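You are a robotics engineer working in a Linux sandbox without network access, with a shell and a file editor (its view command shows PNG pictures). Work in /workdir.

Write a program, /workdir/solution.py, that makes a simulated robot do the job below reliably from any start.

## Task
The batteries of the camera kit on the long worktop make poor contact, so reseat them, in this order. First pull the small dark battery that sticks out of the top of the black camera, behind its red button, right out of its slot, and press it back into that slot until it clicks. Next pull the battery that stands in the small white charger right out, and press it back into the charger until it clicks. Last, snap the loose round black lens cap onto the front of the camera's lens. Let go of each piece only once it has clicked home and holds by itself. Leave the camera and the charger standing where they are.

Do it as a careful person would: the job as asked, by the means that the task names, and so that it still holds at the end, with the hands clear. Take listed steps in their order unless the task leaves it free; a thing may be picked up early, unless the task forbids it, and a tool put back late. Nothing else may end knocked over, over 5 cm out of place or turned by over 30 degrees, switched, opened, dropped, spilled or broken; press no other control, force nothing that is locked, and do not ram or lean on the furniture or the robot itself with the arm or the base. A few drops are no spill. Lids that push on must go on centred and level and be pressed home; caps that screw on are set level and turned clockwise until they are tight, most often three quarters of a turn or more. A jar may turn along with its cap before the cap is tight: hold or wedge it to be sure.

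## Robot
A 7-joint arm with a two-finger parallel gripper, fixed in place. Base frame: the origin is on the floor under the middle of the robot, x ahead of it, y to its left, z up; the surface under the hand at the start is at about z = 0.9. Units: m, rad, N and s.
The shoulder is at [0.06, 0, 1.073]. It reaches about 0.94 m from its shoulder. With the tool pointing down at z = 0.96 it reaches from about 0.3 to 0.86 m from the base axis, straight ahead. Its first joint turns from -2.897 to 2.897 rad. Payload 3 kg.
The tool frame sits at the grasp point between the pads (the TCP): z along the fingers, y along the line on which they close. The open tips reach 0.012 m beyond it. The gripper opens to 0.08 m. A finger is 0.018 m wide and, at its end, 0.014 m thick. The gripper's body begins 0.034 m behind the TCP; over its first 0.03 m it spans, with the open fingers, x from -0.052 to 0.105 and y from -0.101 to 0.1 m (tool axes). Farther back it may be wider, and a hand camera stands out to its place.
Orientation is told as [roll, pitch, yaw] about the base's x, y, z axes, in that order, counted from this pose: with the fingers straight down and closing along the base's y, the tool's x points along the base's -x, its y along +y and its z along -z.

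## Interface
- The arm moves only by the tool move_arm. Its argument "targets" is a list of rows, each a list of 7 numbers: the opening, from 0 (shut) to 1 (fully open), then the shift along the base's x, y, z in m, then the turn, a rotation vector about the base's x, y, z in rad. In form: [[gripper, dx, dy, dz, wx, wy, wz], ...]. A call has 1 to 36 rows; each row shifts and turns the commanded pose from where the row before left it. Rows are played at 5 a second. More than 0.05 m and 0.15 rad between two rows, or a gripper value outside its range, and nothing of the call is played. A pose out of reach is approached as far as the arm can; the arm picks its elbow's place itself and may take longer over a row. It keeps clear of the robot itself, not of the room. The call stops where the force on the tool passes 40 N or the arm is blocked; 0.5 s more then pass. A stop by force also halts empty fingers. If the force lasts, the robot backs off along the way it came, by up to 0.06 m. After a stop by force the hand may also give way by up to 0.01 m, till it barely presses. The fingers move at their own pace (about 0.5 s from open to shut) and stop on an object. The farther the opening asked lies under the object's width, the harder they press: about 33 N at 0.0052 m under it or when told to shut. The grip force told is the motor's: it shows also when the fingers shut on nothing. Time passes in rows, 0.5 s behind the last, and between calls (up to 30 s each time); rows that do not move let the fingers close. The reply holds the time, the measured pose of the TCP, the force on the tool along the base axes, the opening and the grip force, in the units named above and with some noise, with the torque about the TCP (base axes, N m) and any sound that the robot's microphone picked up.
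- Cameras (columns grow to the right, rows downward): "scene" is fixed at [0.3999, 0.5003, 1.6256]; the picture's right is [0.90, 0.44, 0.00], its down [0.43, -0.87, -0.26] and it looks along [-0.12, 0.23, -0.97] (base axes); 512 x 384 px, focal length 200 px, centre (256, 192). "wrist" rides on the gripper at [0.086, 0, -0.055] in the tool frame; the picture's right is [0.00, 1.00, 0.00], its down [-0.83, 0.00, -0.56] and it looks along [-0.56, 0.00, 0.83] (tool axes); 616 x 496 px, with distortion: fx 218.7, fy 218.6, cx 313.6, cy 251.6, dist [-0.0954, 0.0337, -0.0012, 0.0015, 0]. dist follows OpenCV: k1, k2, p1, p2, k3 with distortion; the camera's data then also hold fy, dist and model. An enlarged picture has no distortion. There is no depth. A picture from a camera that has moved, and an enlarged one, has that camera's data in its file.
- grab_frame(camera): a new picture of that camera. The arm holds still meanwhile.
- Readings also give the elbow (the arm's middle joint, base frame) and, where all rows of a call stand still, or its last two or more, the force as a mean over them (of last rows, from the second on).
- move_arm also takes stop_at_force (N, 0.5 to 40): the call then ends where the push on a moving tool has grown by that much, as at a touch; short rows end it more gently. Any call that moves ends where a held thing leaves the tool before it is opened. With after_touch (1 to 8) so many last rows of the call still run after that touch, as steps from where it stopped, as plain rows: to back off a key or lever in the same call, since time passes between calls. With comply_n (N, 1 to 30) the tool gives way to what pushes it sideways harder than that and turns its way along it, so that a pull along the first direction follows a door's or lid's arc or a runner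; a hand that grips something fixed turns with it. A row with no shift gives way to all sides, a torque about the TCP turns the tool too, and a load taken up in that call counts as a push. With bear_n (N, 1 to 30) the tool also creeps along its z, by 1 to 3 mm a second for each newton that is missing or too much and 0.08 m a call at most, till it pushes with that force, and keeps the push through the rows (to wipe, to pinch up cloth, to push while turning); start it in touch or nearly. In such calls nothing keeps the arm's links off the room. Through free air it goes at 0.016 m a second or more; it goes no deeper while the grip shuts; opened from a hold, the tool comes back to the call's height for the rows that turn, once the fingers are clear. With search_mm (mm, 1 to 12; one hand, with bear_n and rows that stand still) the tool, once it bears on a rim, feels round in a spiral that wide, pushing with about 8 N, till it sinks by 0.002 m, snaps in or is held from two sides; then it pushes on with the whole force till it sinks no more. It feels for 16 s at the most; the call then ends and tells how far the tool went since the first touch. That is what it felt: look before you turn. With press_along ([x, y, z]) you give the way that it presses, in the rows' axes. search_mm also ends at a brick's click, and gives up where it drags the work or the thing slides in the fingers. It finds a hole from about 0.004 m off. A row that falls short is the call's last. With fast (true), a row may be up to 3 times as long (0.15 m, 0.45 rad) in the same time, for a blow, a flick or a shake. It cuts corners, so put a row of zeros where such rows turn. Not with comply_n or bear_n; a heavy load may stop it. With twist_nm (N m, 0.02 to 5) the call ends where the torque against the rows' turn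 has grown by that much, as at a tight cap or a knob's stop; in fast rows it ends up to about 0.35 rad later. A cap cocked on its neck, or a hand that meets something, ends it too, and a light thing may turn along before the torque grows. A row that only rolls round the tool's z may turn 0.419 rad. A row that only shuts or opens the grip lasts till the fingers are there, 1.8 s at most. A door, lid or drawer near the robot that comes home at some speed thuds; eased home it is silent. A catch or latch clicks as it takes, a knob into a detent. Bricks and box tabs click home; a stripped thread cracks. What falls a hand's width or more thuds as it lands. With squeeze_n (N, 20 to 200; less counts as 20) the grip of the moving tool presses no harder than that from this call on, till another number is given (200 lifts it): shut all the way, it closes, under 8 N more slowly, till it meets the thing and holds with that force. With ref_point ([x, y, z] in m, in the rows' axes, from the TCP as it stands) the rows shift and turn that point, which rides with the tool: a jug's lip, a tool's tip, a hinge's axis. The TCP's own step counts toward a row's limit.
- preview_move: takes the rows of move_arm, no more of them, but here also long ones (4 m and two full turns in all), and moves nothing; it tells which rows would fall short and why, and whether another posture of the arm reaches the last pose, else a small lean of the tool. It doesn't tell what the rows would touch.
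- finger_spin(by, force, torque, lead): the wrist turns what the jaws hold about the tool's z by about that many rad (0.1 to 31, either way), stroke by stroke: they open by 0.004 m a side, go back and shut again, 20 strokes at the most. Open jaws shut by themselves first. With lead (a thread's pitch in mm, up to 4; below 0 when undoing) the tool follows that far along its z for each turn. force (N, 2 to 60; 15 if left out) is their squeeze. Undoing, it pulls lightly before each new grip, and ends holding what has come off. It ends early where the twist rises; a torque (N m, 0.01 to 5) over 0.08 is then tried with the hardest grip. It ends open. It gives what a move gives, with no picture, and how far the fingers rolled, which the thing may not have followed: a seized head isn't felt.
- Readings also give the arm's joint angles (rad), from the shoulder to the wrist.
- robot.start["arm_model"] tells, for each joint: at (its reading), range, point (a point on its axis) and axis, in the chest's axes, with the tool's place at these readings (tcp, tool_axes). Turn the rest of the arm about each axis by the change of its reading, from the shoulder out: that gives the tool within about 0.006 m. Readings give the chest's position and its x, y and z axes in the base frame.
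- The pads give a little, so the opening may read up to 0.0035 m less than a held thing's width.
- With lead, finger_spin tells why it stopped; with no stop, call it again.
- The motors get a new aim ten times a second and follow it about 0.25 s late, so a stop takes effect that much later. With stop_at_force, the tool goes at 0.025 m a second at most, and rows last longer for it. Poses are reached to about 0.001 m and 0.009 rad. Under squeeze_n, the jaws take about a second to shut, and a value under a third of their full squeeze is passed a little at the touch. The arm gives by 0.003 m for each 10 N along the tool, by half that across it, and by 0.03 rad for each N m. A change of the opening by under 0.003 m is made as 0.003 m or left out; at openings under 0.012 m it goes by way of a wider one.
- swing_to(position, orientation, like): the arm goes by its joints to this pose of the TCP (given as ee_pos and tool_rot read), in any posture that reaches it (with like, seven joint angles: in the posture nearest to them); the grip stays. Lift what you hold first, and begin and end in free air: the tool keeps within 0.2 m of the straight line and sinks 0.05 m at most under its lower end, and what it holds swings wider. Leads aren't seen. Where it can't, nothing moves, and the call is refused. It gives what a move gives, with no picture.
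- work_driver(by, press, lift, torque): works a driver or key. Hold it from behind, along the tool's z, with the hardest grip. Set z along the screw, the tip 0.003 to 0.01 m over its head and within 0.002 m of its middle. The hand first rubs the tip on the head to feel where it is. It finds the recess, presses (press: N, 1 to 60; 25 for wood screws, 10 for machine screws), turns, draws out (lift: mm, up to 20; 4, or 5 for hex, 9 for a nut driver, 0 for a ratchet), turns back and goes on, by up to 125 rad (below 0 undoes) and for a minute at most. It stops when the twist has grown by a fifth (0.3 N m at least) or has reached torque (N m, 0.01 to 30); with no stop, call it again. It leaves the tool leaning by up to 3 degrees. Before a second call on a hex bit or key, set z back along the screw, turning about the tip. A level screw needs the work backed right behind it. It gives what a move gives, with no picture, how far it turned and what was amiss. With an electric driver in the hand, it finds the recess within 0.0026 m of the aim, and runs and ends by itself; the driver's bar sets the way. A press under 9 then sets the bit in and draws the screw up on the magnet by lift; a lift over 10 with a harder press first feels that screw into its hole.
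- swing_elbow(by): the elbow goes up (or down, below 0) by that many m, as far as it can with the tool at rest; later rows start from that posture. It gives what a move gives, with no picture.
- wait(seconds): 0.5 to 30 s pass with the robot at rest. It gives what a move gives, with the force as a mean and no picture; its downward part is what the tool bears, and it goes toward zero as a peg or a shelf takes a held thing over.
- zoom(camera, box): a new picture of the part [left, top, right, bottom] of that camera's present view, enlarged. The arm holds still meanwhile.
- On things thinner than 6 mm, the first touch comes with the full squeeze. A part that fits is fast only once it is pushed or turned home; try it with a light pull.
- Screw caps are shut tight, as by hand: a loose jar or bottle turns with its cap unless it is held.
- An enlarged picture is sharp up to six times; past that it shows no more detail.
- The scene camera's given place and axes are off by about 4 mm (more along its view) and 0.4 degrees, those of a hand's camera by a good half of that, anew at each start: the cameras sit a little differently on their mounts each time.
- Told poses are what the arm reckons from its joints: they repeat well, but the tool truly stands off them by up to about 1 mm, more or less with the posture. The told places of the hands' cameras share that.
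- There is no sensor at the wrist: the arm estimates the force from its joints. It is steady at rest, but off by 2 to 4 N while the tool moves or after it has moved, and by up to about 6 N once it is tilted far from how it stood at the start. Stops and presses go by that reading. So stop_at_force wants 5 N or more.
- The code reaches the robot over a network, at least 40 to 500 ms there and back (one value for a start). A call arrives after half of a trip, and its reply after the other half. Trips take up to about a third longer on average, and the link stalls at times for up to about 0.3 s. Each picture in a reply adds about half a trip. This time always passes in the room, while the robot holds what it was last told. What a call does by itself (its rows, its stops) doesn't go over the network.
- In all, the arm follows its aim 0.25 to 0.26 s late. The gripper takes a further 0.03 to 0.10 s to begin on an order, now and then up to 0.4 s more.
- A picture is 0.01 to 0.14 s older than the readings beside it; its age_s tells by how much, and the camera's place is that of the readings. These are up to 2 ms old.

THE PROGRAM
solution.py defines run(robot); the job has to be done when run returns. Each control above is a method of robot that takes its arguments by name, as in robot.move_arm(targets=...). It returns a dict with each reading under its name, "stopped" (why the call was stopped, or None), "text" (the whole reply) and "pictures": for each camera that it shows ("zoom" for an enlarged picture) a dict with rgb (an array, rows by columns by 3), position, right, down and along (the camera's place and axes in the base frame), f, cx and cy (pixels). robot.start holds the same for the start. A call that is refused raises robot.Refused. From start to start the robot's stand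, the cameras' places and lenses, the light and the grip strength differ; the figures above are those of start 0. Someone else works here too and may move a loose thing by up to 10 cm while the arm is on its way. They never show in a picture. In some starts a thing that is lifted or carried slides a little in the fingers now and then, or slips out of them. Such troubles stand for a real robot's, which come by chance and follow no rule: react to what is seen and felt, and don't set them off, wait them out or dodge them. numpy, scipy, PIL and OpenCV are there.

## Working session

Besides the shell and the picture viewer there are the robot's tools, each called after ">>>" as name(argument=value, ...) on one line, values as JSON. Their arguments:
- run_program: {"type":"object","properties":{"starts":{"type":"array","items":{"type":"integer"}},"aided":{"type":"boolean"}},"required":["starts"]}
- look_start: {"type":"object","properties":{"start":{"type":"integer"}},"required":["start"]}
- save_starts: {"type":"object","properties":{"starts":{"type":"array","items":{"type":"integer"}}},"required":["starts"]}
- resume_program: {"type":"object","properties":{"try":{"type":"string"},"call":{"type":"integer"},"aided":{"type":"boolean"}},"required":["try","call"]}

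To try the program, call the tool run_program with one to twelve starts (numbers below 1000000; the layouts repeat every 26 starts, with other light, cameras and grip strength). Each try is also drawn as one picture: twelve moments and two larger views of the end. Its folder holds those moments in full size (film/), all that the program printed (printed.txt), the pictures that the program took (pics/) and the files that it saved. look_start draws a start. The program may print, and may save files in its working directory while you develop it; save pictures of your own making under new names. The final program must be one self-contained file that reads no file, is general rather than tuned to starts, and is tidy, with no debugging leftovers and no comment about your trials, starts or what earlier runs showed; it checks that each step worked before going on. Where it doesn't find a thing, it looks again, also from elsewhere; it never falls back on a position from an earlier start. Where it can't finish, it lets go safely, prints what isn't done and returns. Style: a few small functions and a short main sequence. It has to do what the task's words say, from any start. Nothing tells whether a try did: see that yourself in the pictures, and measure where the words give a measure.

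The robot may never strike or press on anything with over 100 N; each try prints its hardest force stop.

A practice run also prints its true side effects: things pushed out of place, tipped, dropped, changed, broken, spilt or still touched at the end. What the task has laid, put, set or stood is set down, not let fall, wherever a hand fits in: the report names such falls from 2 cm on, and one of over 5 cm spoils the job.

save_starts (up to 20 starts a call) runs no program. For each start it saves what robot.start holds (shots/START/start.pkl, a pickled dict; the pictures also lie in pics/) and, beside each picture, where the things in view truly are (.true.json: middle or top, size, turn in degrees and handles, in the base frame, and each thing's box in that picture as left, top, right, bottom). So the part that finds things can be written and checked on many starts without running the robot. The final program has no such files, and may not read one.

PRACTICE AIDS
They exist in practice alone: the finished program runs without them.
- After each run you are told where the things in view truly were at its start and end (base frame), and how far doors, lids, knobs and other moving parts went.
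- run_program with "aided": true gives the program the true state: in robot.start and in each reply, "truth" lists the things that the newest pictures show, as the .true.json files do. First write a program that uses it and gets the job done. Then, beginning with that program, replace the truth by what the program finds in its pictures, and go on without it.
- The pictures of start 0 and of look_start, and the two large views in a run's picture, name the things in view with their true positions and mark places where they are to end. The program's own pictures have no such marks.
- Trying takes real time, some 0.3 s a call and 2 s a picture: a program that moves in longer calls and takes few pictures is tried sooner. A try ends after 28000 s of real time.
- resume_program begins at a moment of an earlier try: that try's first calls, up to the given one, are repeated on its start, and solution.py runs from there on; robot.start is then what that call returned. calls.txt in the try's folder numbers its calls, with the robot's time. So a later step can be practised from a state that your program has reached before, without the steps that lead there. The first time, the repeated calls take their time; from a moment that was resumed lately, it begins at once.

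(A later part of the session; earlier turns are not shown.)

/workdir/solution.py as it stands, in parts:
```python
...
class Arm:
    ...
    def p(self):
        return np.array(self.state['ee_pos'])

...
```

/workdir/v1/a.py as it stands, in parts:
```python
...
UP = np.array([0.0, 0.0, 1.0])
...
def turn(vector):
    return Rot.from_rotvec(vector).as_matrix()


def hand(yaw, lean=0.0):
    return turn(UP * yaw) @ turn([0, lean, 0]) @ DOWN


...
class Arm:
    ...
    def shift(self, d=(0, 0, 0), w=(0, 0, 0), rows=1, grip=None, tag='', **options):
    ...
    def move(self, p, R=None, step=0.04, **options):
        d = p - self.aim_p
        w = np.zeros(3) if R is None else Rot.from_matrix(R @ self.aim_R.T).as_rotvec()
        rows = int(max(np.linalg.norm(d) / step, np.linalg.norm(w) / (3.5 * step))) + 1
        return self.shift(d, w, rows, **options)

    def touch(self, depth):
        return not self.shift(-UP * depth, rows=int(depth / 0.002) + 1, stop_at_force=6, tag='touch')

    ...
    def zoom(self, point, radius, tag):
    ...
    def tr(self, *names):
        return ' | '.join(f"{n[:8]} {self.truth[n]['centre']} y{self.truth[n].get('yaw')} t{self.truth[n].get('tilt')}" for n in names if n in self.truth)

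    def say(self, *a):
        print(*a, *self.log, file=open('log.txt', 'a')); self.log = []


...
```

>>> run_program(starts=[5,6,7,8,9,10,11,12,13,14], aided=true)

```text
start 5: the program ran to its end; ended at 99 s after 85 calls; force stops 0; side effects: none; picture: runs/038_start5/film.png
truly, at the start (base frame, m): camera middle [0.676, -0.36, 0.948], turned -90.0 degrees; battery charger middle [0.726, -0.15, 0.921], turned -90.0 degrees; lens focus ring middle [0.632, -0.362, 0.937], turned to 0.0 degrees (shut 0.0, open 90.0)
truly, at the end (base frame, m): camera middle [0.675, -0.361, 0.948], turned -90.0 degrees; battery charger middle [0.726, -0.151, 0.921], turned -90.0 degrees; lens focus ring middle [0.631, -0.363, 0.937], turned to 1.0 degrees (shut 0.0, open 90.0); shutter button middle [0.648, -0.309, 0.973], slid to -0.0 (shut 0.0, open 0.002); lens cap middle [0.609, -0.363, 0.937], turned 90.0 degrees; camera power button middle [0.671, -0.309, 0.973], slid to -0.0 (shut 0.0, open 0.002); mode dial middle [0.686, -0.405, 0.978], turned to 0.0 degrees (shut 0.0, open 200.0); camera battery middle [0.699, -0.312, 0.963], turned -91.0 degrees; spare battery middle [0.732, -0.152, 0.948], turned -90.0 degrees; top drawer middle [0.528, -0.418, 0.769], slid to 0.0 (shut 0.0, open 0.475); teaspoon middle [0.61, -0.63, 0.907], turned -80.0 degrees; battery charger cord middle [0.899, -0.169, 0.935]
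truly, parts that move: lens focus ring turns from 0 (shut) to 90 (open) degrees: 0 at the start, 0 to 1 on the way, 1 at the end; mode dial turns from 0 (shut) to 200 (open) degrees: 0 at the start, 0 to 0 on the way, 0 at the end; top drawer slides from 0 (shut) to 475 (open) mm: 0 at the start, 0 to 0 on the way, 0 at the end; shutter button slides from 0 (shut) to 2 (open) mm: -0 at the start, -0 to -0 on the way, -0 at the end; camera power button slides from 0 (shut) to 2 (open) mm: -0 at the start, -0 to -0 on the way, -0 at the end; second drawer slides from 0 (shut) to 475 (open) mm: 0 at the start, 0 to 0 on the way, 0 at the end; kettle lid turns from 0 (shut) to 82 (open) degrees: -0 at the start, -0 to -0 on the way, -0 at the end; third drawer slides from 0 (shut) to 475 (open) mm: 0 at the start, 0 to 0 on the way, 0 at the end

start 6: the program ran to its end; ended at 149 s after 111 calls; force stops 0; side effects: none; picture: runs/038_start6/film.png
truly, at the start (base frame, m): camera middle [0.31, 0.726, 0.948], turned 0.0 degrees; battery charger middle [0.1, 0.776, 0.921], turned 0.0 degrees; lens focus ring middle [0.312, 0.682, 0.937], turned to 0.0 degrees (shut 0.0, open 90.0)
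truly, at the end (base frame, m): camera middle [0.308, 0.752, 0.948], turned 6.0 degrees; battery charger middle [0.101, 0.777, 0.921], turned 0.0 degrees; lens focus ring middle [0.315, 0.709, 0.937], turned to 1.0 degrees (shut 0.0, open 90.0); shutter button middle [0.26, 0.72, 0.973], slid to -0.0 (shut 0.0, open 0.002); lens cap middle [0.318, 0.687, 0.937], turned -174.0 degrees; camera power button middle [0.257, 0.743, 0.973], slid to -0.0 (shut 0.0, open 0.002); mode dial middle [0.351, 0.768, 0.978], turned to 0.0 degrees (shut 0.0, open 200.0); camera battery middle [0.257, 0.77, 0.963], turned 6.0 degrees; spare battery middle [0.101, 0.784, 0.948], turned 0.0 degrees; top drawer middle [0.368, 0.578, 0.769], slid to 0.0 (shut 0.0, open 0.475); teaspoon middle [0.58, 0.66, 0.907], turned 10.0 degrees; battery charger cord middle [0.119, 0.95, 0.935]; jar of chickpeas middle [0.214, 0.999, 1.342], turned 17.0 degrees
truly, parts that move: lens focus ring turns from 0 (shut) to 90 (open) degrees: 0 at the start, 0 to 1 on the way, 1 at the end; shutter button slides from 0 (shut) to 2 (open) mm: -0 at the start, -0 to -0 on the way, -0 at the end; mode dial turns from 0 (shut) to 200 (open) degrees: 0 at the start, 0 to 0 on the way, 0 at the end; top drawer slides from 0 (shut) to 475 (open) mm: 0 at the start, 0 to 0 on the way, 0 at the end; camera power button slides from 0 (shut) to 2 (open) mm: -0 at the start, -0 to -0 on the way, -0 at the end; second drawer slides from 0 (shut) to 475 (open) mm: 0 at the start, 0 to 0 on the way, 0 at the end; kettle lid turns from 0 (shut) to 82 (open) degrees: -0 at the start, -0 to -0 on the way, -0 at the end; third drawer slides from 0 (shut) to 475 (open) mm: 0 at the start, 0 to 0 on the way, 0 at the end

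start 7: the program ran to its end; ended at 165 s after 125 calls; force stops 0; side effects: none; picture: runs/038_start7/film.png
truly, at the start (base frame, m): camera middle [0.31, 0.676, 0.948], turned 0.0 degrees; battery charger middle [0.1, 0.726, 0.921], turned 0.0 degrees; lens focus ring middle [0.312, 0.632, 0.937], turned to 0.0 degrees (shut 0.0, open 90.0); spare battery middle [0.1, 0.732, 0.947], turned 0.0 degrees; shutter button middle [0.258, 0.649, 0.973], slid to -0.0 (shut 0.0, open 0.002); camera battery middle [0.261, 0.699, 0.962], turned 0.0 degrees; tea towel middle [-0.202, 0.74, 0.903], its own corners [[-0.316, 0.573, 0.901], [-0.311, 0.575, 0.903], [-0.312, 0.582, 0.904], [-0.312, 0.586, 0.906]], 27% lying open
truly, at the end (base frame, m): camera middle [0.302, 0.714, 0.948], turned 10.0 degrees; battery charger middle [0.1, 0.727, 0.921], turned 0.0 degrees; lens focus ring middle [0.312, 0.671, 0.937], turned to 0.4 degrees (shut 0.0, open 90.0); shutter button middle [0.256, 0.678, 0.973], slid to -0.0 (shut 0.0, open 0.002); lens cap middle [0.316, 0.65, 0.937], turned -170.0 degrees; camera power button middle [0.252, 0.7, 0.973], slid to -0.0 (shut 0.0, open 0.002); mode dial middle [0.344, 0.733, 0.978], turned to 0.0 degrees (shut 0.0, open 200.0); camera battery middle [0.25, 0.729, 0.963], turned 10.0 degrees; spare battery middle [0.1, 0.733, 0.948], turned 0.0 degrees; top drawer middle [0.368, 0.528, 0.769], slid to 0.0 (shut 0.0, open 0.475); teaspoon middle [0.58, 0.61, 0.907], turned 10.0 degrees; battery charger cord middle [0.119, 0.9, 0.935]; jar of chickpeas middle [0.214, 0.949, 1.342], turned 17.0 degrees; kettle base plug middle [0.52, 1.001, 1.07], turned 0.0 degrees; battery charger plug middle [0.13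, 1.001, 1.07], turned 0.0 degrees
truly, parts that move: lens focus ring turns from 0 (shut) to 90 (open) degrees: 0 at the start, 0 to 0.7 on the way, 0.4 at the end; shutter button slides from 0 (shut) to 2 (open) mm: -0 at the start, -0 to -0 on the way, -0 at the end; top drawer slides from 0 (shut) to 475 (open) mm: 0 at the start, 0 to 0 on the way, 0 at the end; camera power button slides from 0 (shut) to 2 (open) mm: -0 at the start, -0 to -0 on the way, -0 at the end; mode dial turns from 0 (shut) to 200 (open) degrees: 0 at the start, 0 to 0 on the way, 0 at the end; second drawer slides from 0 (shut) to 475 (open) mm: 0 at the start, 0 to 0 on the way, 0 at the end; kettle lid turns from 0 (shut) to 82 (open) degrees: -0 at the start, -0 to -0 on the way, -0 at the end; kettle switch turns from 0 (shut) to 14 (open) degrees: 0 at the start, 0 to 0 on the way, 0 at the end

start 8: the program ran to its end; ended at 128 s after 90 calls; force stops 0; side effects: none; picture: runs/038_start8/film.png
truly, at the start (base frame, m): camera middle [0.36, 0.626, 0.948], turned 0.0 degrees; battery charger middle [0.15, 0.676, 0.921], turned 0.0 degrees; lens focus ring middle [0.362, 0.582, 0.937], turned to 0.0 degrees (shut 0.0, open 90.0); shutter button middle [0.308, 0.599, 0.973], slid to -0.0 (shut 0.0, open 0.002); camera battery middle [0.311, 0.649, 0.962], turned 0.0 degrees; spare battery middle [0.15, 0.682, 0.947], turned 0.0 degrees; mode dial middle [0.404, 0.637, 0.978], turned to 0.0 degrees (shut 0.0, open 200.0); jar of chickpeas middle [0.264, 0.899, 1.342], turned 17.0 degrees; lid middle [0.264, 0.899, 1.427], turned 17.0 degrees
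truly, at the end (base frame, m): camera middle [0.363, 0.627, 0.948], turned 1.0 degrees; battery charger middle [0.15, 0.676, 0.921], turned 0.0 degrees; lens focus ring middle [0.365, 0.583, 0.937], turned to 0.8 degrees (shut 0.0, open 90.0); shutter button middle [0.311, 0.6, 0.973], slid to -0.0 (shut 0.0, open 0.002); lens cap middle [0.365, 0.562, 0.937], turned -179.0 degrees; camera power button middle [0.311, 0.623, 0.973], slid to -0.0 (shut 0.0, open 0.002); mode dial middle [0.406, 0.639, 0.978], turned to 0.0 degrees (shut 0.0, open 200.0); camera battery middle [0.314, 0.65, 0.963], turned 0.0 degrees; spare battery middle [0.15, 0.682, 0.948], turned 0.0 degrees; top drawer middle [0.418, 0.478, 0.769], slid to 0.0 (shut 0.0, open 0.475); teaspoon middle [0.63, 0.56, 0.907], turned 10.0 degrees; battery charger cord middle [0.169, 0.85, 0.935]
truly, parts that move: lens focus ring turns from 0 (shut) to 90 (open) degrees: 0 at the start, 0 to 0.8 on the way, 0.8 at the end; shutter button slides from 0 (shut) to 2 (open) mm: -0 at the start, -0 to -0 on the way, -0 at the end; mode dial turns from 0 (shut) to 200 (open) degrees: 0 at the start, 0 to 0 on the way, 0 at the end; top drawer slides from 0 (shut) to 475 (open) mm: 0 at the start, 0 to 0 on the way, 0 at the end; camera power button slides from 0 (shut) to 2 (open) mm: -0 at the start, -0 to -0 on the way, -0 at the end; kettle lid turns from 0 (shut) to 82 (open) degrees: -0 at the start, -0 to -0 on the way, -0 at the end; kettle switch turns from 0 (shut) to 14 (open) degrees: 0 at the start, 0 to 0 on the way, 0 at the end

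start 9: the program ran to its end; ended at 152 s after 125 calls; force stops 0; side effects: none; picture: runs/038_start9/film.png
truly, at the start (base frame, m): camera middle [0.676, -0.36, 0.948], turned -90.0 degrees; battery charger middle [0.726, -0.15, 0.921], turned -90.0 degrees; lens focus ring middle [0.632, -0.362, 0.937], turned to 0.0 degrees (shut 0.0, open 90.0)
truly, at the end (base frame, m): camera middle [0.678, -0.362, 0.948], turned -90.0 degrees; battery charger middle [0.725, -0.15, 0.921], turned -90.0 degrees; lens focus ring middle [0.634, -0.364, 0.937], turned to 0.2 degrees (shut 0.0, open 90.0); shutter button middle [0.651, -0.31, 0.973], slid to -0.0 (shut 0.0, open 0.002); lens cap middle [0.612, -0.364, 0.937], turned 90.0 degrees; camera power button middle [0.674, -0.31, 0.973], slid to -0.0 (shut 0.0, open 0.002); mode dial middle [0.689, -0.406, 0.978], turned to 0.0 degrees (shut 0.0, open 200.0); camera battery middle [0.691, -0.314, 0.98], turned -88.0 degrees; spare battery middle [0.73, -0.149, 0.948], turned -91.0 degrees; top drawer middle [0.528, -0.418, 0.769], slid to 0.0 (shut 0.0, open 0.475); teaspoon middle [0.61, -0.63, 0.907], turned -80.0 degrees; battery charger cord middle [0.899, -0.168, 0.935]
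truly, parts that move: lens focus ring turns from 0 (shut) to 90 (open) degrees: 0 at the start, 0 to 0.3 on the way, 0.2 at the end; mode dial turns from 0 (shut) to 200 (open) degrees: 0 at the start, 0 to 0 on the way, 0 at the end; top drawer slides from 0 (shut) to 475 (open) mm: 0 at the start, 0 to 0 on the way, 0 at the end; shutter button slides from 0 (shut) to 2 (open) mm: -0 at the start, -0 to -0 on the way, -0 at the end; camera power button slides from 0 (shut) to 2 (open) mm: -0 at the start, -0 to -0 on the way, -0 at the end; second drawer slides from 0 (shut) to 475 (open) mm: 0 at the start, 0 to 0 on the way, 0 at the end; kettle lid turns from 0 (shut) to 82 (open) degrees: -0 at the start, -0 to -0 on the way, -0 at the end; third drawer slides from 0 (shut) to 475 (open) mm: 0 at the start, 0 to 0 on the way, 0 at the end

start 10: the program ran to its end; ended at 146 s after 115 calls; force stops 0; side effects: none; picture: runs/038_start10/film.png
truly, at the start (base frame, m): camera middle [0.31, 0.726, 0.948], turned 0.0 degrees; battery charger middle [0.1, 0.776, 0.921], turned 0.0 degrees; lens focus ring middle [0.312, 0.682, 0.937], turned to 0.0 degrees (shut 0.0, open 90.0); lens cap middle [0.5, 0.55, 0.905], turned 0.0 degrees
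truly, at the end (base frame, m): camera middle [0.313, 0.73, 0.948], turned 0.0 degrees; battery charger middle [0.1, 0.776, 0.921], turned 0.0 degrees; lens focus ring middle [0.315, 0.686, 0.937], turned to 0.9 degrees (shut 0.0, open 90.0); shutter button middle [0.261, 0.703, 0.973], slid to -0.0 (shut 0.0, open 0.002); lens cap middle [0.314, 0.664, 0.937], turned 180.0 degrees; camera power button middle [0.261, 0.726, 0.973], slid to -0.0 (shut 0.0, open 0.002); mode dial middle [0.357, 0.741, 0.978], turned to 0.0 degrees (shut 0.0, open 200.0); camera battery middle [0.264, 0.754, 0.963], turned 0.0 degrees; spare battery middle [0.1, 0.782, 0.948], turned 0.0 degrees; teaspoon middle [0.58, 0.66, 0.907], turned 10.0 degrees; battery charger cord middle [0.119, 0.95, 0.935]
truly, parts that move: lens focus ring turns from 0 (shut) to 90 (open) degrees: 0 at the start, 0 to 0.9 on the way, 0.9 at the end; mode dial turns from 0 (shut) to 200 (open) degrees: 0 at the start, 0 to 0 on the way, 0 at the end; top drawer slides from 0 (shut) to 475 (open) mm: 0 at the start, 0 to 0 on the way, 0 at the end; shutter button slides from 0 (shut) to 2 (open) mm: -0 at the start, -0 to -0 on the way, -0 at the end; camera power button slides from 0 (shut) to 2 (open) mm: -0 at the start, -0 to -0 on the way, -0 at the end; kettle lid turns from 0 (shut) to 82 (open) degrees: -0 at the start, -0 to -0 on the way, -0 at the end; kettle switch turns from 0 (shut) to 14 (open) degrees: 0 at the start, 0 to 0 on the way, 0 at the end

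start 11: the program ran to its end; ended at 122 s after 115 calls; force stops 0; side effects: none; picture: runs/038_start11/film.png
truly, at the start (base frame, m): camera middle [0.31, 0.676, 0.948], turned 0.0 degrees; battery charger middle [0.1, 0.726, 0.921], turned 0.0 degrees; lens focus ring middle [0.312, 0.632, 0.937], turned to 0.0 degrees (shut 0.0, open 90.0); shutter button middle [0.258, 0.649, 0.973], slid to -0.0 (shut 0.0, open 0.002); spare battery middle [0.1, 0.732, 0.947], turned 0.0 degrees; camera battery middle [0.261, 0.699, 0.962], turned 0.0 degrees; mode dial middle [0.354, 0.687, 0.978], turned to 0.0 degrees (shut 0.0, open 200.0)
truly, at the end (base frame, m): camera middle [0.31, 0.678, 0.948], turned 0.0 degrees; battery charger middle [0.099, 0.726, 0.921], turned 0.0 degrees; lens focus ring middle [0.312, 0.634, 0.937], turned to 0.3 degrees (shut 0.0, open 90.0); shutter button middle [0.258, 0.651, 0.973], slid to -0.0 (shut 0.0, open 0.002); lens cap middle [0.312, 0.612, 0.937], turned 180.0 degrees; camera power button middle [0.258, 0.674, 0.973], slid to -0.0 (shut 0.0, open 0.002); mode dial middle [0.354, 0.688, 0.978], turned to 0.0 degrees (shut 0.0, open 200.0); camera battery middle [0.261, 0.691, 0.98], turned -1.0 degrees; spare battery middle [0.099, 0.733, 0.948], turned 0.0 degrees; teaspoon middle [0.58, 0.61, 0.907], turned 10.0 degrees; battery charger cord middle [0.118, 0.9, 0.935]
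truly, parts that move: lens focus ring turns from 0 (shut) to 90 (open) degrees: 0 at the start, 0 to 0.3 on the way, 0.3 at the end; shutter button slides from 0 (shut) to 2 (open) mm: -0 at the start, -0 to -0 on the way, -0 at the end; mode dial turns from 0 (shut) to 200 (open) degrees: 0 at the start, 0 to 0 on the way, 0 at the end; camera power button slides from 0 (shut) to 2 (open) mm: -0 at the start, -0 to -0 on the way, -0 at the end; kettle lid turns from 0 (shut) to 82 (open) degrees: -0 at the start, -0 to -0 on the way, -0 at the end; kettle switch turns from 0 (shut) to 14 (open) degrees: 0 at the start, 0 to 0 on the way, 0 at the end

start 12: the program ran to its end; ended at 116 s after 87 calls; force stops 0; side effects: none; picture: runs/038_start12/film.png
truly, at the start (base frame, m): camera middle [0.36, 0.626, 0.948], turned 0.0 degrees; battery charger middle [0.15, 0.676, 0.921], turned 0.0 degrees; lens focus ring middle [0.362, 0.582, 0.937], turned to 0.0 degrees (shut 0.0, open 90.0); shutter button middle [0.308, 0.599, 0.973], slid to -0.0 (shut 0.0, open 0.002); camera power button middle [0.308, 0.622, 0.973], slid to -0.0 (shut 0.0, open 0.002); camera battery middle [0.311, 0.649, 0.962], turned 0.0 degrees; mode dial middle [0.404, 0.637, 0.978], turned to 0.0 degrees (shut 0.0, open 200.0); spare battery middle [0.15, 0.682, 0.947], turned 0.0 degrees; lens cap middle [0.55, 0.45, 0.905], turned 0.0 degrees
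truly, at the end (base frame, m): camera middle [0.362, 0.627, 0.948], turned 0.0 degrees; battery charger middle [0.15, 0.675, 0.921], turned 0.0 degrees; lens focus ring middle [0.364, 0.583, 0.937], turned to 0.4 degrees (shut 0.0, open 90.0); shutter button middle [0.31, 0.6, 0.973], slid to -0.0 (shut 0.0, open 0.002); lens cap middle [0.364, 0.561, 0.937], turned 180.0 degrees; camera power button middle [0.31, 0.623, 0.973], slid to -0.0 (shut 0.0, open 0.002); mode dial middle [0.406, 0.638, 0.978], turned to 0.0 degrees (shut 0.0, open 200.0); camera battery middle [0.314, 0.651, 0.963], turned -1.0 degrees; spare battery middle [0.15, 0.682, 0.948], turned 0.0 degrees; teaspoon middle [0.63, 0.56, 0.907], turned 10.0 degrees; battery charger cord middle [0.169, 0.849, 0.935]
truly, parts that move: lens focus ring turns from 0 (shut) to 90 (open) degrees: 0 at the start, 0 to 0.4 on the way, 0.4 at the end; shutter button slides from 0 (shut) to 2 (open) mm: -0 at the start, -0 to -0 on the way, -0 at the end; camera power button slides from 0 (shut) to 2 (open) mm: -0 at the start, -0 to -0 on the way, -0 at the end; mode dial turns from 0 (shut) to 200 (open) degrees: 0 at the start, 0 to 0 on the way, 0 at the end; kettle lid turns from 0 (shut) to 82 (open) degrees: -0 at the start, -0 to -0 on the way, -0 at the end; kettle switch turns from 0 (shut) to 14 (open) degrees: 0 at the start, 0 to 0 on the way, 0 at the end

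start 13: the program ran to its end; ended at 163 s after 107 calls; force stops 0; side effects: none; picture: runs/038_start13/film.png
truly, at the start (base frame, m): camera middle [0.676, -0.36, 0.948], turned -90.0 degrees; battery charger middle [0.726, -0.15, 0.921], turned -90.0 degrees; lens focus ring middle [0.632, -0.362, 0.937], turned to 0.0 degrees (shut 0.0, open 90.0)
truly, at the end (base frame, m): camera middle [0.677, -0.362, 0.948], turned -89.0 degrees; battery charger middle [0.726, -0.151, 0.921], turned -90.0 degrees; lens focus ring middle [0.633, -0.365, 0.937], turned to 0.2 degrees (shut 0.0, open 90.0); shutter button middle [0.649, -0.311, 0.973], slid to -0.0 (shut 0.0, open 0.002); lens cap middle [0.611, -0.366, 0.937], turned 91.0 degrees; camera power button middle [0.672, -0.31, 0.973], slid to -0.0 (shut 0.0, open 0.002); mode dial middle [0.689, -0.406, 0.978], turned to 0.0 degrees (shut 0.0, open 200.0); camera battery middle [0.7, -0.313, 0.963], turned -89.0 degrees; spare battery middle [0.732, -0.151, 0.948], turned -90.0 degrees; top drawer middle [0.528, -0.418, 0.769], slid to 0.0 (shut 0.0, open 0.475); teaspoon middle [0.61, -0.63, 0.907], turned -80.0 degrees; battery charger cord middle [0.9, -0.169, 0.935]
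truly, parts that move: lens focus ring turns from 0 (shut) to 90 (open) degrees: 0 at the start, 0 to 0.4 on the way, 0.2 at the end; mode dial turns from 0 (shut) to 200 (open) degrees: 0 at the start, 0 to 0 on the way, 0 at the end; top drawer slides from 0 (shut) to 475 (open) mm: 0 at the start, 0 to 0 on the way, 0 at the end; shutter button slides from 0 (shut) to 2 (open) mm: -0 at the start, -0 to -0 on the way, -0 at the end; camera power button slides from 0 (shut) to 2 (open) mm: -0 at the start, -0 to -0 on the way, -0 at the end; kettle lid turns from 0 (shut) to 82 (open) degrees: -0 at the start, -0 to -0 on the way, -0 at the end; kettle switch turns from 0 (shut) to 14 (open) degrees: 0 at the start, 0 to 0 on the way, 0 at the end

start 14: the program ran to its end; ended at 109 s after 92 calls; force stops 0; side effects: none; picture: runs/038_start14/film.png
truly, at the start (base frame, m): camera middle [0.31, 0.726, 0.948], turned 0.0 degrees; battery charger middle [0.1, 0.776, 0.921], turned 0.0 degrees; lens focus ring middle [0.312, 0.682, 0.937], turned to 0.0 degrees (shut 0.0, open 90.0)
truly, at the end (base frame, m): camera middle [0.313, 0.727, 0.948], turned 0.0 degrees; battery charger middle [0.1, 0.776, 0.921], turned 0.0 degrees; lens focus ring middle [0.315, 0.683, 0.937], turned to 0.6 degrees (shut 0.0, open 90.0); shutter button middle [0.261, 0.7, 0.973], slid to -0.0 (shut 0.0, open 0.002); lens cap middle [0.315, 0.661, 0.937], turned -180.0 degrees; camera power button middle [0.261, 0.723, 0.973], slid to -0.0 (shut 0.0, open 0.002); mode dial middle [0.356, 0.739, 0.978], turned to 0.0 degrees (shut 0.0, open 200.0); camera battery middle [0.263, 0.75, 0.963], turned 0.0 degrees; spare battery middle [0.101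, 0.783, 0.948], turned 0.0 degrees; top drawer middle [0.368, 0.578, 0.769], slid to 0.0 (shut 0.0, open 0.475); teaspoon middle [0.58, 0.66, 0.907], turned 10.0 degrees; battery charger cord middle [0.119, 0.95, 0.935]
truly, parts that move: lens focus ring turns from 0 (shut) to 90 (open) degrees: 0 at the start, 0 to 0.7 on the way, 0.6 at the end; shutter button slides from 0 (shut) to 2 (open) mm: -0 at the start, -0 to -0 on the way, -0 at the end; mode dial turns from 0 (shut) to 200 (open) degrees: 0 at the start, 0 to 0 on the way, 0 at the end; top drawer slides from 0 (shut) to 475 (open) mm: 0 at the start, 0 to 0 on the way, 0 at the end; camera power button slides from 0 (shut) to 2 (open) mm: -0 at the start, -0 to -0 on the way, -0 at the end; second drawer slides from 0 (shut) to 475 (open) mm: 0 at the start, 0 to 0 on the way, 0 at the end; kettle lid turns from 0 (shut) to 82 (open) degrees: -0 at the start, -0 to -0 on the way, -0 at the end; kettle switch turns from 0 (shut) to 14 (open) degrees: 0 at the start, 0 to 0 on the way, 0 at the end
```

```bash
cd /workdir; for s in 9 11; do echo == $s; grep -v -E '^(start|over|cam )' runs/038_start$s/log.txt | cut -c1-230; done; for s in 5 6 7 8 10 12 13 14; do echo == $s; grep -E '^(high|rim|in |tap|low)' runs/038_start$s/log.txt | sed -E 's/ (camera|battery ) \[.*\] y\S+ t[0-9]+//; s/stopped in row [0-9]+: the held thing left.*one/LEFT/' | cut -c1-110| tr '\n' ';'; echo; done
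```

```text
== 9
lever 0.0002 0.06 camera [0.677, -0.361, 0.948] y-90.0 t0 | camera b [0.699, -0.311, 0.97] y-90.0 t1 tilt:pop
out [ 0.6986 -0.3113  1.0393] 0.0292 camera [0.677, -0.361, 0.948] y-90.0 t0 | camera b [0.699, -0.311, 1.017] y-90.0 t1
rim [0.     0.0006 0.0298] camera [0.677, -0.361, 0.948] y-90.0 t0 | camera b [0.7, -0.31, 0.992] y-90.0 t1
rim [0.0013 0.0002 0.0298] camera [0.677, -0.361, 0.948] y-90.0 t0 | camera b [0.701, -0.31, 0.992] y-90.0 t1
rim [0.0023 0.0001 0.0297] camera [0.677, -0.361, 0.948] y-90.0 t0 | camera b [0.702, -0.31, 0.992] y-90.0 t1
rim [-0.0036  0.0004  0.0299] camera [0.677, -0.361, 0.948] y-90.0 t0 | camera b [0.696, -0.31, 0.992] y-90.0 t1
rim [0.0057 0.0004 0.0298] camera [0.677, -0.361, 0.948] y-90.0 t0 | camera b [0.705, -0.31, 0.992] y-90.0 t1
in 0.0298 0.024 31.0 LOOSE camera [0.677, -0.361, 0.948] y-90.0 t0 | camera b [0.688, -0.311, 0.981] y-88.0 t81
lever 0.0 0.04 battery  [0.725, -0.15, 0.929] y-90.0 t1 | spare ba [0.732, -0.15, 0.955] y-90.0 t1 tilt:pop more:snap
lever 0.0002 0.08 battery  [0.726, -0.15, 0.921] y-90.0 t0 | spare ba [0.731, -0.151, 0.956] y-90.0 t2 tilt:pop
out [ 0.732  -0.1505  0.9999] 0.0296 battery  [0.726, -0.15, 0.921] y-90.0 t0 | spare ba [0.731, -0.151, 0.992] y-90.0 t2
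in 0.0008 0.012 18.1 LOOSE battery  [0.725, -0.15, 0.921] y-90.0 t0 | spare ba [0.73, -0.149, 0.948] y-91.0 t0 press:snap open:pop
capgrip [ 0.00012687  0.00012634 -0.00011787] 0.0572 lens cap [0.5, -0.55, 0.905] y-90.0 t0 [-0.391, 0.646, -0.546, 2.089, -0.099, -0.326, -2.646]
front [ 2.7 -0.  -3.6] 90 90 [-0.201, 0.007, -0.466, 2.155, 0.909, 0.555, -1.365]
low [ 2.6 -0.  -2.8] 90 90 [ 0.001   0.0515 -0.001 ]
tap camera [0.687, -0.362, 0.948] y-90.0 t0 tap:snap
END True camera [0.678, -0.362, 0.948] y-90.0 t0 | lens cap [0.612, -0.364, 0.937] y90.0 t90
== 11
lever 0.0006 0.06 camera [0.31, 0.676, 0.948] y0.0 t0 | camera b [0.261, 0.699, 0.97] y0.0 t1 shut:pop push:snap tilt:pop
out [0.2609 0.699  1.0401] 0.0291 camera [0.31, 0.676, 0.948] y0.0 t0 | camera b [0.26, 0.699, 1.016] y0.0 t2
rim [-0.0007  0.0005  0.0315] camera [0.31, 0.676, 0.948] y0.0 t0 | camera b [0.26, 0.7, 0.992] y0.0 t2
rim [-0.0006  0.0022  0.0316] camera [0.31, 0.676, 0.948] y0.0 t0 | camera b [0.26, 0.701, 0.992] y0.0 t2
rim [-0.0007  0.0036  0.0319] camera [0.31, 0.676, 0.948] y0.0 t0 | camera b [0.26, 0.703, 0.992] y0.0 t2
rim [-0.0006 -0.003   0.0315] camera [0.31, 0.676, 0.948] y0.0 t0 | camera b [0.26, 0.696, 0.992] y0.0 t2
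rim [-0.0009  0.0062  0.0319] camera [0.31, 0.676, 0.948] y0.0 t0 | camera b [0.259, 0.705, 0.992] y0.0 t2
in 0.0319 0.024 29.1 LOOSE camera [0.31, 0.677, 0.948] y0.0 t0 | camera b [0.261, 0.69, 0.98] y0.0 t77
lever 0.0006 0.1 battery  [0.099, 0.726, 0.921] y0.0 t0 | spare ba [0.1, 0.732, 0.954] y0.0 t2 shut:pop push:snap tilt:pop
out [0.0989 0.7312 1.002 ] 0.0295 battery  [0.099, 0.726, 0.921] y0.0 t0 | spare ba [0.099, 0.731, 0.994] y0.0 t3
rim [0.0003 0.0003 0.0153] battery  [0.099, 0.726, 0.921] y0.0 t0 | spare ba [0.099, 0.732, 0.963] y0.0 t3
in 0.0012 0.015 20.5 LATCHED battery  [0.099, 0.726, 0.921] y0.0 t0 | spare ba [0.099, 0.733, 0.948] y0.0 t0 press:snap
capgrip [-0.00069237 -0.00025222  0.00058213] 0.0572 lens cap [0.5, 0.5, 0.905] y0.0 t0 [1.11, 0.473, -0.349, 1.939, -1.998, 0.105, -0.836]
front [ 0.2 -0.6  1. ] 90 89 [1.023, -0.021, 0.138, 2.224, 0.845, 0.365, -1.124]
low [-0.4  0.7  0.5] 90 89 [-0.      0.0465 -0.    ]
tap camera [0.311, 0.687, 0.948] y0.0 t0 tap:snap
END True camera [0.31, 0.678, 0.948] y0.0 t0 | lens cap [0.312, 0.612, 0.937] y180.0 t90
== 5
in 0.0109 0 2.0 LATCHED touch:snap;in 0.0009 0.012 21.1 LATCHED press:snap;low [ 1.9  0.1 -0.7] 89 88 [0.     0.0505 0.0019];tap tap:snap;
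== 6
in 0.0011 0.015 21.2 LATCHED press:snap;rim [-0.0002 -0.0002  0.0156];in 0.0011 0.012 18.7 LATCHED press:snap;low [ 4.8 -1.  -3.5] 90 90 [-0.001   0.0525  0.002 ];tap;low [ 5.8 -0.3 -1.7] 90 92 [-0.0008  0.0518  0.005 ];tap;low [ 6.4 -0.3 -1.8] 89 92 [-0.0006  0.0524  0.0049];tap tap:snap;
== 7
rim [-5.00e-04  1.00e-04  2.92e-02];in 0.0003 0.009 14.0 LOOSE press:snap open:pop;rim [ 0.     -0.0008  0.0158];in 0.0012 0.009 13.4 LATCHED press:snap;low [ 3.9  0.8 -2.3] 90 90 [ 0.      0.0515 -0.    ];tap;low [ 4.   0.9 -2.6] 90 90 [-0.0005  0.0527 -0.    ];tap;low [ 4.2  0.9 -2.4] 90 90 [ 0.0005  0.0519 -0.    ];tap tap:snap;
== 8
in 0.0011 0.012 18.3 LATCHED press:snap;in 0.0013 0.009 14.0 LATCHED press:snap;low [ 2.1 -0.2 -0.6] 90 88 [-0.      0.0486  0.001 ];tap tap:snap;
== 10
rim [ 0.     -0.0004  0.029 ];in 0.0011 0.015 22.7 LATCHED press:snap;rim [-0.0007 -0.0012  0.015 ];in 0.0008 0.012 17.9 LOOSE press:snap open:pop;low [ 3.7  0.7 -3.2] 89 90 [0.001  0.0525 0.0019];tap tap:snap;
== 12
in 0.0044 0.009 15.1 LATCHED press:snap;in 0.001 0.009 14.1 LATCHED press:snap;low [ 1.6  0.6 -0.3] 90 90 [0.0009 0.0495 0.001 ];tap tap:snap;
== 13
in 0.0012 0.012 20.8 LATCHED press:snap;in 0.0008 0.018 30.4 LOOSE;low [ 3.  -0.5 -3.2] 90 91 [0.0001 0.0515 0.001 ];tap tap:snap;
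== 14
in 0.0009 0.015 21.0 LATCHED press:snap;in 0.0013 0.009 13.7 LATCHED press:snap;low [ 5.9  0.6 -2.7] 90 90 [0.0001 0.0546 0.003 ];tap tap:snap;
```

```bash
cd /workdir; sed '/^def true_pose/,$d' v1/a.py > v1/core.py; cat > v1/t1.py <<'EOF'
def run(robot):
    arm=Arm(robot); host,name='battery charger','spare battery'
    for axis,th,push in [(0,0.12,0.004),(1,0.08,0.004),(1,-0.08,0.004),(2,0.12,0.004),(0,0.12,0.008),(1,0.08,0.008),(1,-0.08,0.008),(2,0.12,0.008)]:
        arm.zoom(arm.p,0.05,'x')
        b=np.array(arm.truth[name]['centre']); yaw=np.radians(arm.truth[host]['yaw']); K=turn(UP*yaw); R=hand(yaw+np.pi/2)
        arm.move(np.array([b[0],b[1],0.985]),R,grip=0.55); arm.move(np.array([b[0],b[1],0.9585]),R,step=0.01)
        arm.shift(rows=3,grip=0,tag='shut'); arm.shift(-push*UP,rows=2,tag='push'); F=arm.state['force'][2]; t=0
        for i in range(4):
            arm.shift(w=K[:,axis]*th/4,tag=f'tilt{i}'); t+=th/4
            if not arm.latched: break
        M=arm.state['moment']; s=arm.tr(host,name)
        arm.shift(push*UP,tag='unpush'); arm.shift(w=-K[:,axis]*t,tag='level')
        if not arm.latched:
            arm.shift(0.006*UP,tag='lift'); s+=' LIFT '+arm.tr(host,name); arm.touch(0.012); n=0
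            while not arm.latched and n<12: arm.shift(-0.0015*UP,tag=f'press{n}'); n+=1
            s+=f" Fsnap {arm.state['force'][2]}"; arm.shift(n*0.0015*UP,rows=3,tag='unpress')
        arm.shift(rows=3,grip=0.55,tag='open'); arm.shift(0.025*UP,rows=2,tag='rise')
        arm.say(axis,th,push,F,M,s)
EOF
cat v1/core.py v1/t1.py > solution.py
```

```text
(no output)
```

>>> resume_program(try="033_start0", call=36, aided=true)

```text
start 0: the program ran to its end; ended at 137 s after 105 calls; force stops 0; side effects: none; picture: runs/039_start0/film.png
truly, at the start (base frame, m): camera middle [0.36, 0.626, 0.948], turned 0.0 degrees; battery charger middle [0.15, 0.676, 0.921], turned 0.0 degrees; lens focus ring middle [0.362, 0.582, 0.937], turned to 0.0 degrees (shut 0.0, open 90.0); shutter button middle [0.308, 0.599, 0.973], slid to -0.0 (shut 0.0, open 0.002); camera power button middle [0.308, 0.622, 0.973], slid to -0.0 (shut 0.0, open 0.002); camera battery middle [0.311, 0.649, 0.962], turned 0.0 degrees; mode dial middle [0.404, 0.637, 0.978], turned to 0.0 degrees (shut 0.0, open 200.0); spare battery middle [0.15, 0.682, 0.947], turned 0.0 degrees
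truly, at the end (base frame, m): camera middle [0.361, 0.627, 0.948], turned 1.0 degrees; battery charger middle [0.143, 0.667, 0.921], turned 0.0 degrees; lens focus ring middle [0.364, 0.583, 0.937], turned to 0.0 degrees (shut 0.0, open 90.0); spare battery middle [0.143, 0.673, 0.947], turned 0.0 degrees; camera battery middle [0.312, 0.649, 0.963], turned 1.0 degrees; battery charger cord middle [0.166, 0.844, 0.936]; mode dial middle [0.405, 0.638, 0.978], turned to 0.0 degrees (shut 0.0, open 200.0); battery charger plug middle [0.18, 0.951, 1.07], turned 0.0 degrees; tea towel middle [-0.152, 0.69, 0.903], its own corners [[-0.266, 0.523, 0.901], [-0.261, 0.525, 0.903], [-0.262, 0.532, 0.904], [-0.262, 0.536, 0.906]], 27% lying open; kitchen roll middle [-0.098, 0.893, 1.181], turned 0.0 degrees; jar of corn flakes middle [0.152, 0.899, 1.342], turned 9.0 degrees; jar of coffee beans middle [0.04, 0.899, 1.342], turned 1.0 degrees; jar of chickpeas middle [0.264, 0.899, 1.342], turned 17.0 degrees
truly, parts that move: lens focus ring turns from 0 (shut) to 90 (open) degrees: 0 at the start, 0 to 0 on the way, 0 at the end; shutter button slides from 0 (shut) to 2 (open) mm: -0 at the start, -0 to -0 on the way, -0 at the end; camera power button slides from 0 (shut) to 2 (open) mm: -0 at the start, -0 to -0 on the way, -0 at the end; mode dial turns from 0 (shut) to 200 (open) degrees: 0 at the start, 0 to 0 on the way, 0 at the end
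```

```bash
cd /workdir; cat $(ls -d runs/* | tail -1)/log.txt
```

```text
0 0.12 0.004 4.3 [-0.39, -0.13, 0.0] battery  [0.15, 0.676, 0.922] y0.0 t1 | spare ba [0.15, 0.682, 0.948] y0.0 t1
1 0.08 0.004 6.1 [0.05, -0.61, -0.02] battery  [0.149, 0.673, 0.923] y0.0 t3 | spare ba [0.151, 0.679, 0.949] y0.0 t3
1 -0.08 0.004 6.3 [0.08, 0.41, 0.07] battery  [0.147, 0.673, 0.923] y0.0 t3 | spare ba [0.145, 0.679, 0.949] y0.0 t3
2 0.12 0.004 5.6 [-0.1, 0.02, -0.11] battery  [0.145, 0.673, 0.921] y7.0 t0 | spare ba [0.145, 0.679, 0.947] y7.0 t0
0 0.12 0.008 12.2 [-0.32, -0.07, 0.15] battery  [0.146, 0.672, 0.921] y0.0 t0 | spare ba [0.147, 0.678, 0.947] y0.0 t0
1 0.08 0.008 12.9 [-0.24, -0.72, -0.12] battery  [0.146, 0.668, 0.923] y-1.0 t3 | spare ba [0.148, 0.674, 0.949] y-1.0 t3
1 -0.08 0.008 11.9 [-0.06, 0.66, 0.15] battery  [0.144, 0.668, 0.923] y0.0 t2 | spare ba [0.143, 0.674, 0.948] y0.0 t2
2 0.12 0.008 12.7 [0.02, 0.12, -0.36] battery  [0.144, 0.669, 0.921] y6.0 t0 | spare ba [0.144, 0.675, 0.947] y6.0 t0
```

```bash
cd /workdir; cat > v1/t2.py <<'EOF'
def cycle(arm,host,name,rim,depth,push,tilt0,c,off,op):
    arm.zoom(arm.p,0.05,'x')
    b=np.array(arm.truth[name]['centre']); yaw=np.radians(arm.truth[host]['yaw']); K=turn(UP*yaw); R=hand(yaw+np.pi/2); u=K[:,0]
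    z0=arm.truth[host]['centre'][2]
    arm.move(np.array([b[0],b[1],rim+0.038]),R,grip=op); arm.shift((b-arm.p)*[1,1,0]); arm.move(arm.aim_p*[1,1,0]+UP*(rim+0.018),step=0.01)
    arm.touch(0.012); zt=arm.p[2]
    if c: arm.shift(c*UP,tag='c')
    arm.shift(rows=3,grip=0,tag='shut'); seat=arm.p; arm.shift(-(push+c)*UP,rows=2,tag='push'); F=arm.state['force'][2]
    t=tilt0; arm.shift(w=u*t,rows=2,tag='tilt')
    while arm.latched and t<0.15: arm.shift(w=u*0.03,tag='more'); t+=0.03
    arm.shift((push+0.002)*UP,rows=2,tag='unpush'); arm.shift(0.005*UP,-u*t,tag='level')
    s=f"push{push*1e3:.0f} c{1e3*(seat[2]-zt):.1f} F{F} t{t:.2f}/{arm.truth[name]['tilt']}"
    if arm.truth[host]['centre'][2]>z0+0.002: s+=' JAM' if not arm.latched else ' LATCH'
    elif off is not None:
        arm.shift(depth*UP,rows=3,tag='out'); arm.shift(K@[*off,0]/1000+(seat-arm.p)*[1,1,0]); arm.touch(depth+0.02); s+=f' off{np.round(1000*(arm.p-seat),1)}'
        if arm.p[2]-seat[2]>0.011:
            t0=arm.state['clock']; h0=arm.truth[host]['centre']
            arm.shift(rows=2,bear_n=8,search_mm=4,tag='search'); s+=f" -> {np.round(1000*(arm.p-seat),1)} {arm.state['clock']-t0:.0f}s host{np.round(1000*(np.array(arm.truth[host]['centre'])-h0))} t{arm.truth[name]['tilt']} "+' '.join(l[:150] for l in arm.state['text'].split('\n') if not l.startswith(('clock','ee_pos','tool_rot','force:','moment','opening','grasp_force','joint','elbow','chest','mean')))
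            arm.aim_p,arm.aim_R=arm.p,arm.R
            if arm.p[2]-seat[2]>0.011: arm.say(s,'FAIL'); return False
    if not arm.latched or arm.p[2]-seat[2]>0.003: arm.touch(0.025)
    for k in range(3):
        n=0
        while not arm.latched and arm.state['force'][2]<28 and n<14: arm.shift(-0.002*UP,tag=f'press'); n+=1
        s+=f" Fs{arm.state['force'][2]}"; ok=arm.latched
        arm.shift(max(0,n-1)*0.002*UP,rows=4,tag='unpress'); s+=f"/{arm.state['force'][2]}"
        if arm.latched or not ok: break
    arm.shift(rows=3,grip=op,tag='open'); arm.move(seat+0.026*UP,step=0.01,tag='rise')
    if not arm.latched:
        s+=' LOOSE'; arm.shift(0.004*UP,rows=3,grip=0.1); arm.shift(-0.024*UP,rows=12,stop_at_force=16,tag='top'); arm.move(seat+0.03*UP,tag='topup')
    arm.say(s); return True
def run(robot):
    arm=Arm(robot); arm.save=lambda p,t:p
    for t in TR:
        if not cycle(arm,*HOST,*t): return
EOF
cat v1/core.py v1/t2.py > solution.py; cat >> solution.py <<'EOF'
HOST=('battery charger','spare battery',0.943,0.016)
TR=[(p,t,c,None,0.5) for p,t,c in [(0.006,0.06,0),(0.009,0.06,0),(0.006,0.08,0.0015),(0.004,0.06,0)] for i in range(6)]+[(0.006,0.06,0,o,0.5) for o in [(1.2,0),(0,2),(-1.5,-1),(2,2),(0,-3),(-2,3)]]
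EOF
```

```text
(no output)
```

>>> resume_program(try="033_start0", call=36, aided=true)

```text
start 0: the program crashed; ended at 283 s after 218 calls; force stops 0; side effects: charger is still touched; picture: runs/040_start0/film.png
truly, at the start (base frame, m): camera middle [0.36, 0.626, 0.948], turned 0.0 degrees; battery charger middle [0.15, 0.676, 0.921], turned 0.0 degrees; lens focus ring middle [0.362, 0.582, 0.937], turned to 0.0 degrees (shut 0.0, open 90.0); shutter button middle [0.308, 0.599, 0.973], slid to -0.0 (shut 0.0, open 0.002); camera power button middle [0.308, 0.622, 0.973], slid to -0.0 (shut 0.0, open 0.002); camera battery middle [0.311, 0.649, 0.962], turned 0.0 degrees; mode dial middle [0.404, 0.637, 0.978], turned to 0.0 degrees (shut 0.0, open 200.0); spare battery middle [0.15, 0.682, 0.947], turned 0.0 degrees
truly, at the end (base frame, m): camera middle [0.361, 0.627, 0.948], turned 1.0 degrees; battery charger middle [0.146, 0.657, 0.923], turned 0.0 degrees; lens focus ring middle [0.364, 0.583, 0.937], turned to 0.0 degrees (shut 0.0, open 90.0); spare battery middle [0.145, 0.664, 0.95], turned 0.0 degrees; camera battery middle [0.312, 0.649, 0.963], turned 1.0 degrees; battery charger cord middle [0.167, 0.837, 0.938]; mode dial middle [0.405, 0.638, 0.978], turned to 0.0 degrees (shut 0.0, open 200.0); battery charger plug middle [0.18, 0.951, 1.07], turned 0.0 degrees; tea towel middle [-0.152, 0.69, 0.903], its own corners [[-0.266, 0.523, 0.901], [-0.261, 0.525, 0.903], [-0.262, 0.532, 0.904], [-0.262, 0.536, 0.906]], 27% lying open; kitchen roll middle [-0.098, 0.893, 1.181], turned 0.0 degrees; jar of corn flakes middle [0.152, 0.899, 1.342], turned 9.0 degrees
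truly, parts that move: lens focus ring turns from 0 (shut) to 90 (open) degrees: 0 at the start, 0 to 0 on the way, 0 at the end; shutter button slides from 0 (shut) to 2 (open) mm: -0 at the start, -0 to -0 on the way, -0 at the end; camera power button slides from 0 (shut) to 2 (open) mm: -0 at the start, -0 to -0 on the way, -0 at the end; mode dial turns from 0 (shut) to 200 (open) degrees: 0 at the start, 0 to 0 on the way, 0 at the end
Traceback (most recent call last):
  File "solution.py", line 150, in run
    if not cycle(arm,*HOST,*t): return
           ~~~~~^^^^^^^^^^^^^^
  File "solution.py", line 126, in cycle
    arm.shift((push+0.002)*UP,rows=2,tag='unpush'); arm.shift(0.005*UP,-u*t,tag='level')
                                                    ~~~~~~~~~^^^^^^^^^^^^^^^^^^^^^^^^^^^
  File "solution.py", line 69, in shift
    self.state = self.note(self.robot.move_arm(targets=[row] * min(36, rows - done), **options))
                           ~~~~~~~~~~~~~~~~~~~^^^^^^^^^^^^^^^^^^^^^^^^^^^^^^^^^^^^^^^^^^^^^^^^^
Refused: row 1 steps farther than a row can; nothing moved
```

```bash
cd /workdir; cat $(ls -d runs/* | tail -1)/log.txt | cut -c1-420
```

```text
push6 c0.3 F9.8 t0.06/1 Fs15.1/2.1 tilt:pop press:snap
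push6 c0.1 F10.0 t0.15/8 LATCH Fs-0.1/-0.5
push6 c0.0 F11.1 t0.15/8 LATCH Fs0.4/0.1
push6 c0.1 F7.5 t0.15/8 LATCH Fs-0.3/-0.2
push6 c0.4 F9.9 t0.15/8 LATCH Fs-1.5/-2.3
push6 c0.4 F8.9 t0.15/4 LATCH Fs-0.7/-0.9
push9 c0.2 F14.2 t0.15/8 LATCH Fs-0.6/-0.9
push9 c0.5 F14.3 t0.15/8 LATCH Fs-0.2/-0.3
push9 c0.3 F14.4 t0.15/8 LATCH Fs-1.0/-0.7
push9 c0.4 F16.0 t0.06/3 LATCH Fs-0.4/-0.5 tilt:pop unpush:snap
push9 c0.0 F15.7 t0.15/8 LATCH Fs-1.0/-1.2
push9 c0.3 F14.7 t0.15/8 LATCH Fs-0.4/-0.5
```

```bash
cd /workdir; sed -i 's/s=f"push{push\*1e3:.0f} c/s=f"z{1e3*(zt-rim-0.012):.1f} push{push*1e3:.0f} c/; s/while arm.latched and t<0.15/while arm.latched and t<0.13/' v1/t2.py; cat v1/core.py v1/t2.py > solution.py; cat >> solution.py <<'EOF'
HOST=('battery charger','spare battery',0.943,0.016)
TR=[(p,t,c,None,0.42) for p,t,c in [(0.006,0.05,0),(0.009,0.05,0),(0.006,0.08,0.0015),(0.004,0.05,0)] for i in range(6)]+[(0.006,0.05,0,o,0.42) for o in [(1.2,0),(0,2),(-1.5,-1),(2,2),(0,-3),(-2,3)]]
EOF
```

```text
(no output)
```

>>> resume_program(try="033_start0", call=36, aided=true)

```text
start 0: the program ran to its end; ended at 624 s after 511 calls; force stops 0; side effects: charger/battery is still touched; picture: runs/041_start0/film.png
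truly, at the start (base frame, m): camera middle [0.36, 0.626, 0.948], turned 0.0 degrees; battery charger middle [0.15, 0.676, 0.921], turned 0.0 degrees; lens focus ring middle [0.362, 0.582, 0.937], turned to 0.0 degrees (shut 0.0, open 90.0); shutter button middle [0.308, 0.599, 0.973], slid to -0.0 (shut 0.0, open 0.002); camera power button middle [0.308, 0.622, 0.973], slid to -0.0 (shut 0.0, open 0.002); camera battery middle [0.311, 0.649, 0.962], turned 0.0 degrees; mode dial middle [0.404, 0.637, 0.978], turned to 0.0 degrees (shut 0.0, open 200.0); spare battery middle [0.15, 0.682, 0.947], turned 0.0 degrees
truly, at the end (base frame, m): camera middle [0.361, 0.627, 0.948], turned 1.0 degrees; battery charger middle [0.148, 0.698, 0.921], turned 1.0 degrees; lens focus ring middle [0.364, 0.583, 0.937], turned to 0.0 degrees (shut 0.0, open 90.0); spare battery middle [0.149, 0.703, 0.948], turned 0.0 degrees; battery charger cord middle [0.165, 0.864, 0.933]; next button middle [0.307, 0.662, 0.929], slid to -0.0 (shut 0.0, open 0.002); camera battery middle [0.312, 0.649, 0.963], turned 1.0 degrees; confirm button middle [0.307, 0.662, 0.913], slid to -0.0 (shut 0.0, open 0.002); battery charger plug middle [0.18, 0.951, 1.07], turned 0.0 degrees; mode dial middle [0.405, 0.638, 0.978], turned to 0.0 degrees (shut 0.0, open 200.0); tea towel middle [-0.152, 0.69, 0.903], its own corners [[-0.266, 0.523, 0.901], [-0.261, 0.525, 0.903], [-0.262, 0.532, 0.904], [-0.262, 0.536, 0.906]], 27% lying open; kitchen roll middle [-0.098, 0.893, 1.181], turned 0.0 degrees; jar of corn flakes middle [0.152, 0.899, 1.342], turned 9.0 degrees; jar of coffee beans middle [0.04, 0.899, 1.342], turned 1.0 degrees; jar of chickpeas middle [0.264, 0.899, 1.342], turned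 17.0 degrees
truly, parts that move: lens focus ring turns from 0 (shut) to 90 (open) degrees: 0 at the start, 0 to 0 on the way, 0 at the end; shutter button slides from 0 (shut) to 2 (open) mm: -0 at the start, -0 to -0 on the way, -0 at the end; camera power button slides from 0 (shut) to 2 (open) mm: -0 at the start, -0 to -0 on the way, -0 at the end; mode dial turns from 0 (shut) to 200 (open) degrees: 0 at the start, 0 to 0 on the way, 0 at the end; next button slides from 0 (shut) to 2 (open) mm: -0 at the start, -0 to -0 on the way, -0 at the end; confirm button slides from 0 (shut) to 2 (open) mm: -0 at the start, -0 to -0 on the way, -0 at the end
```

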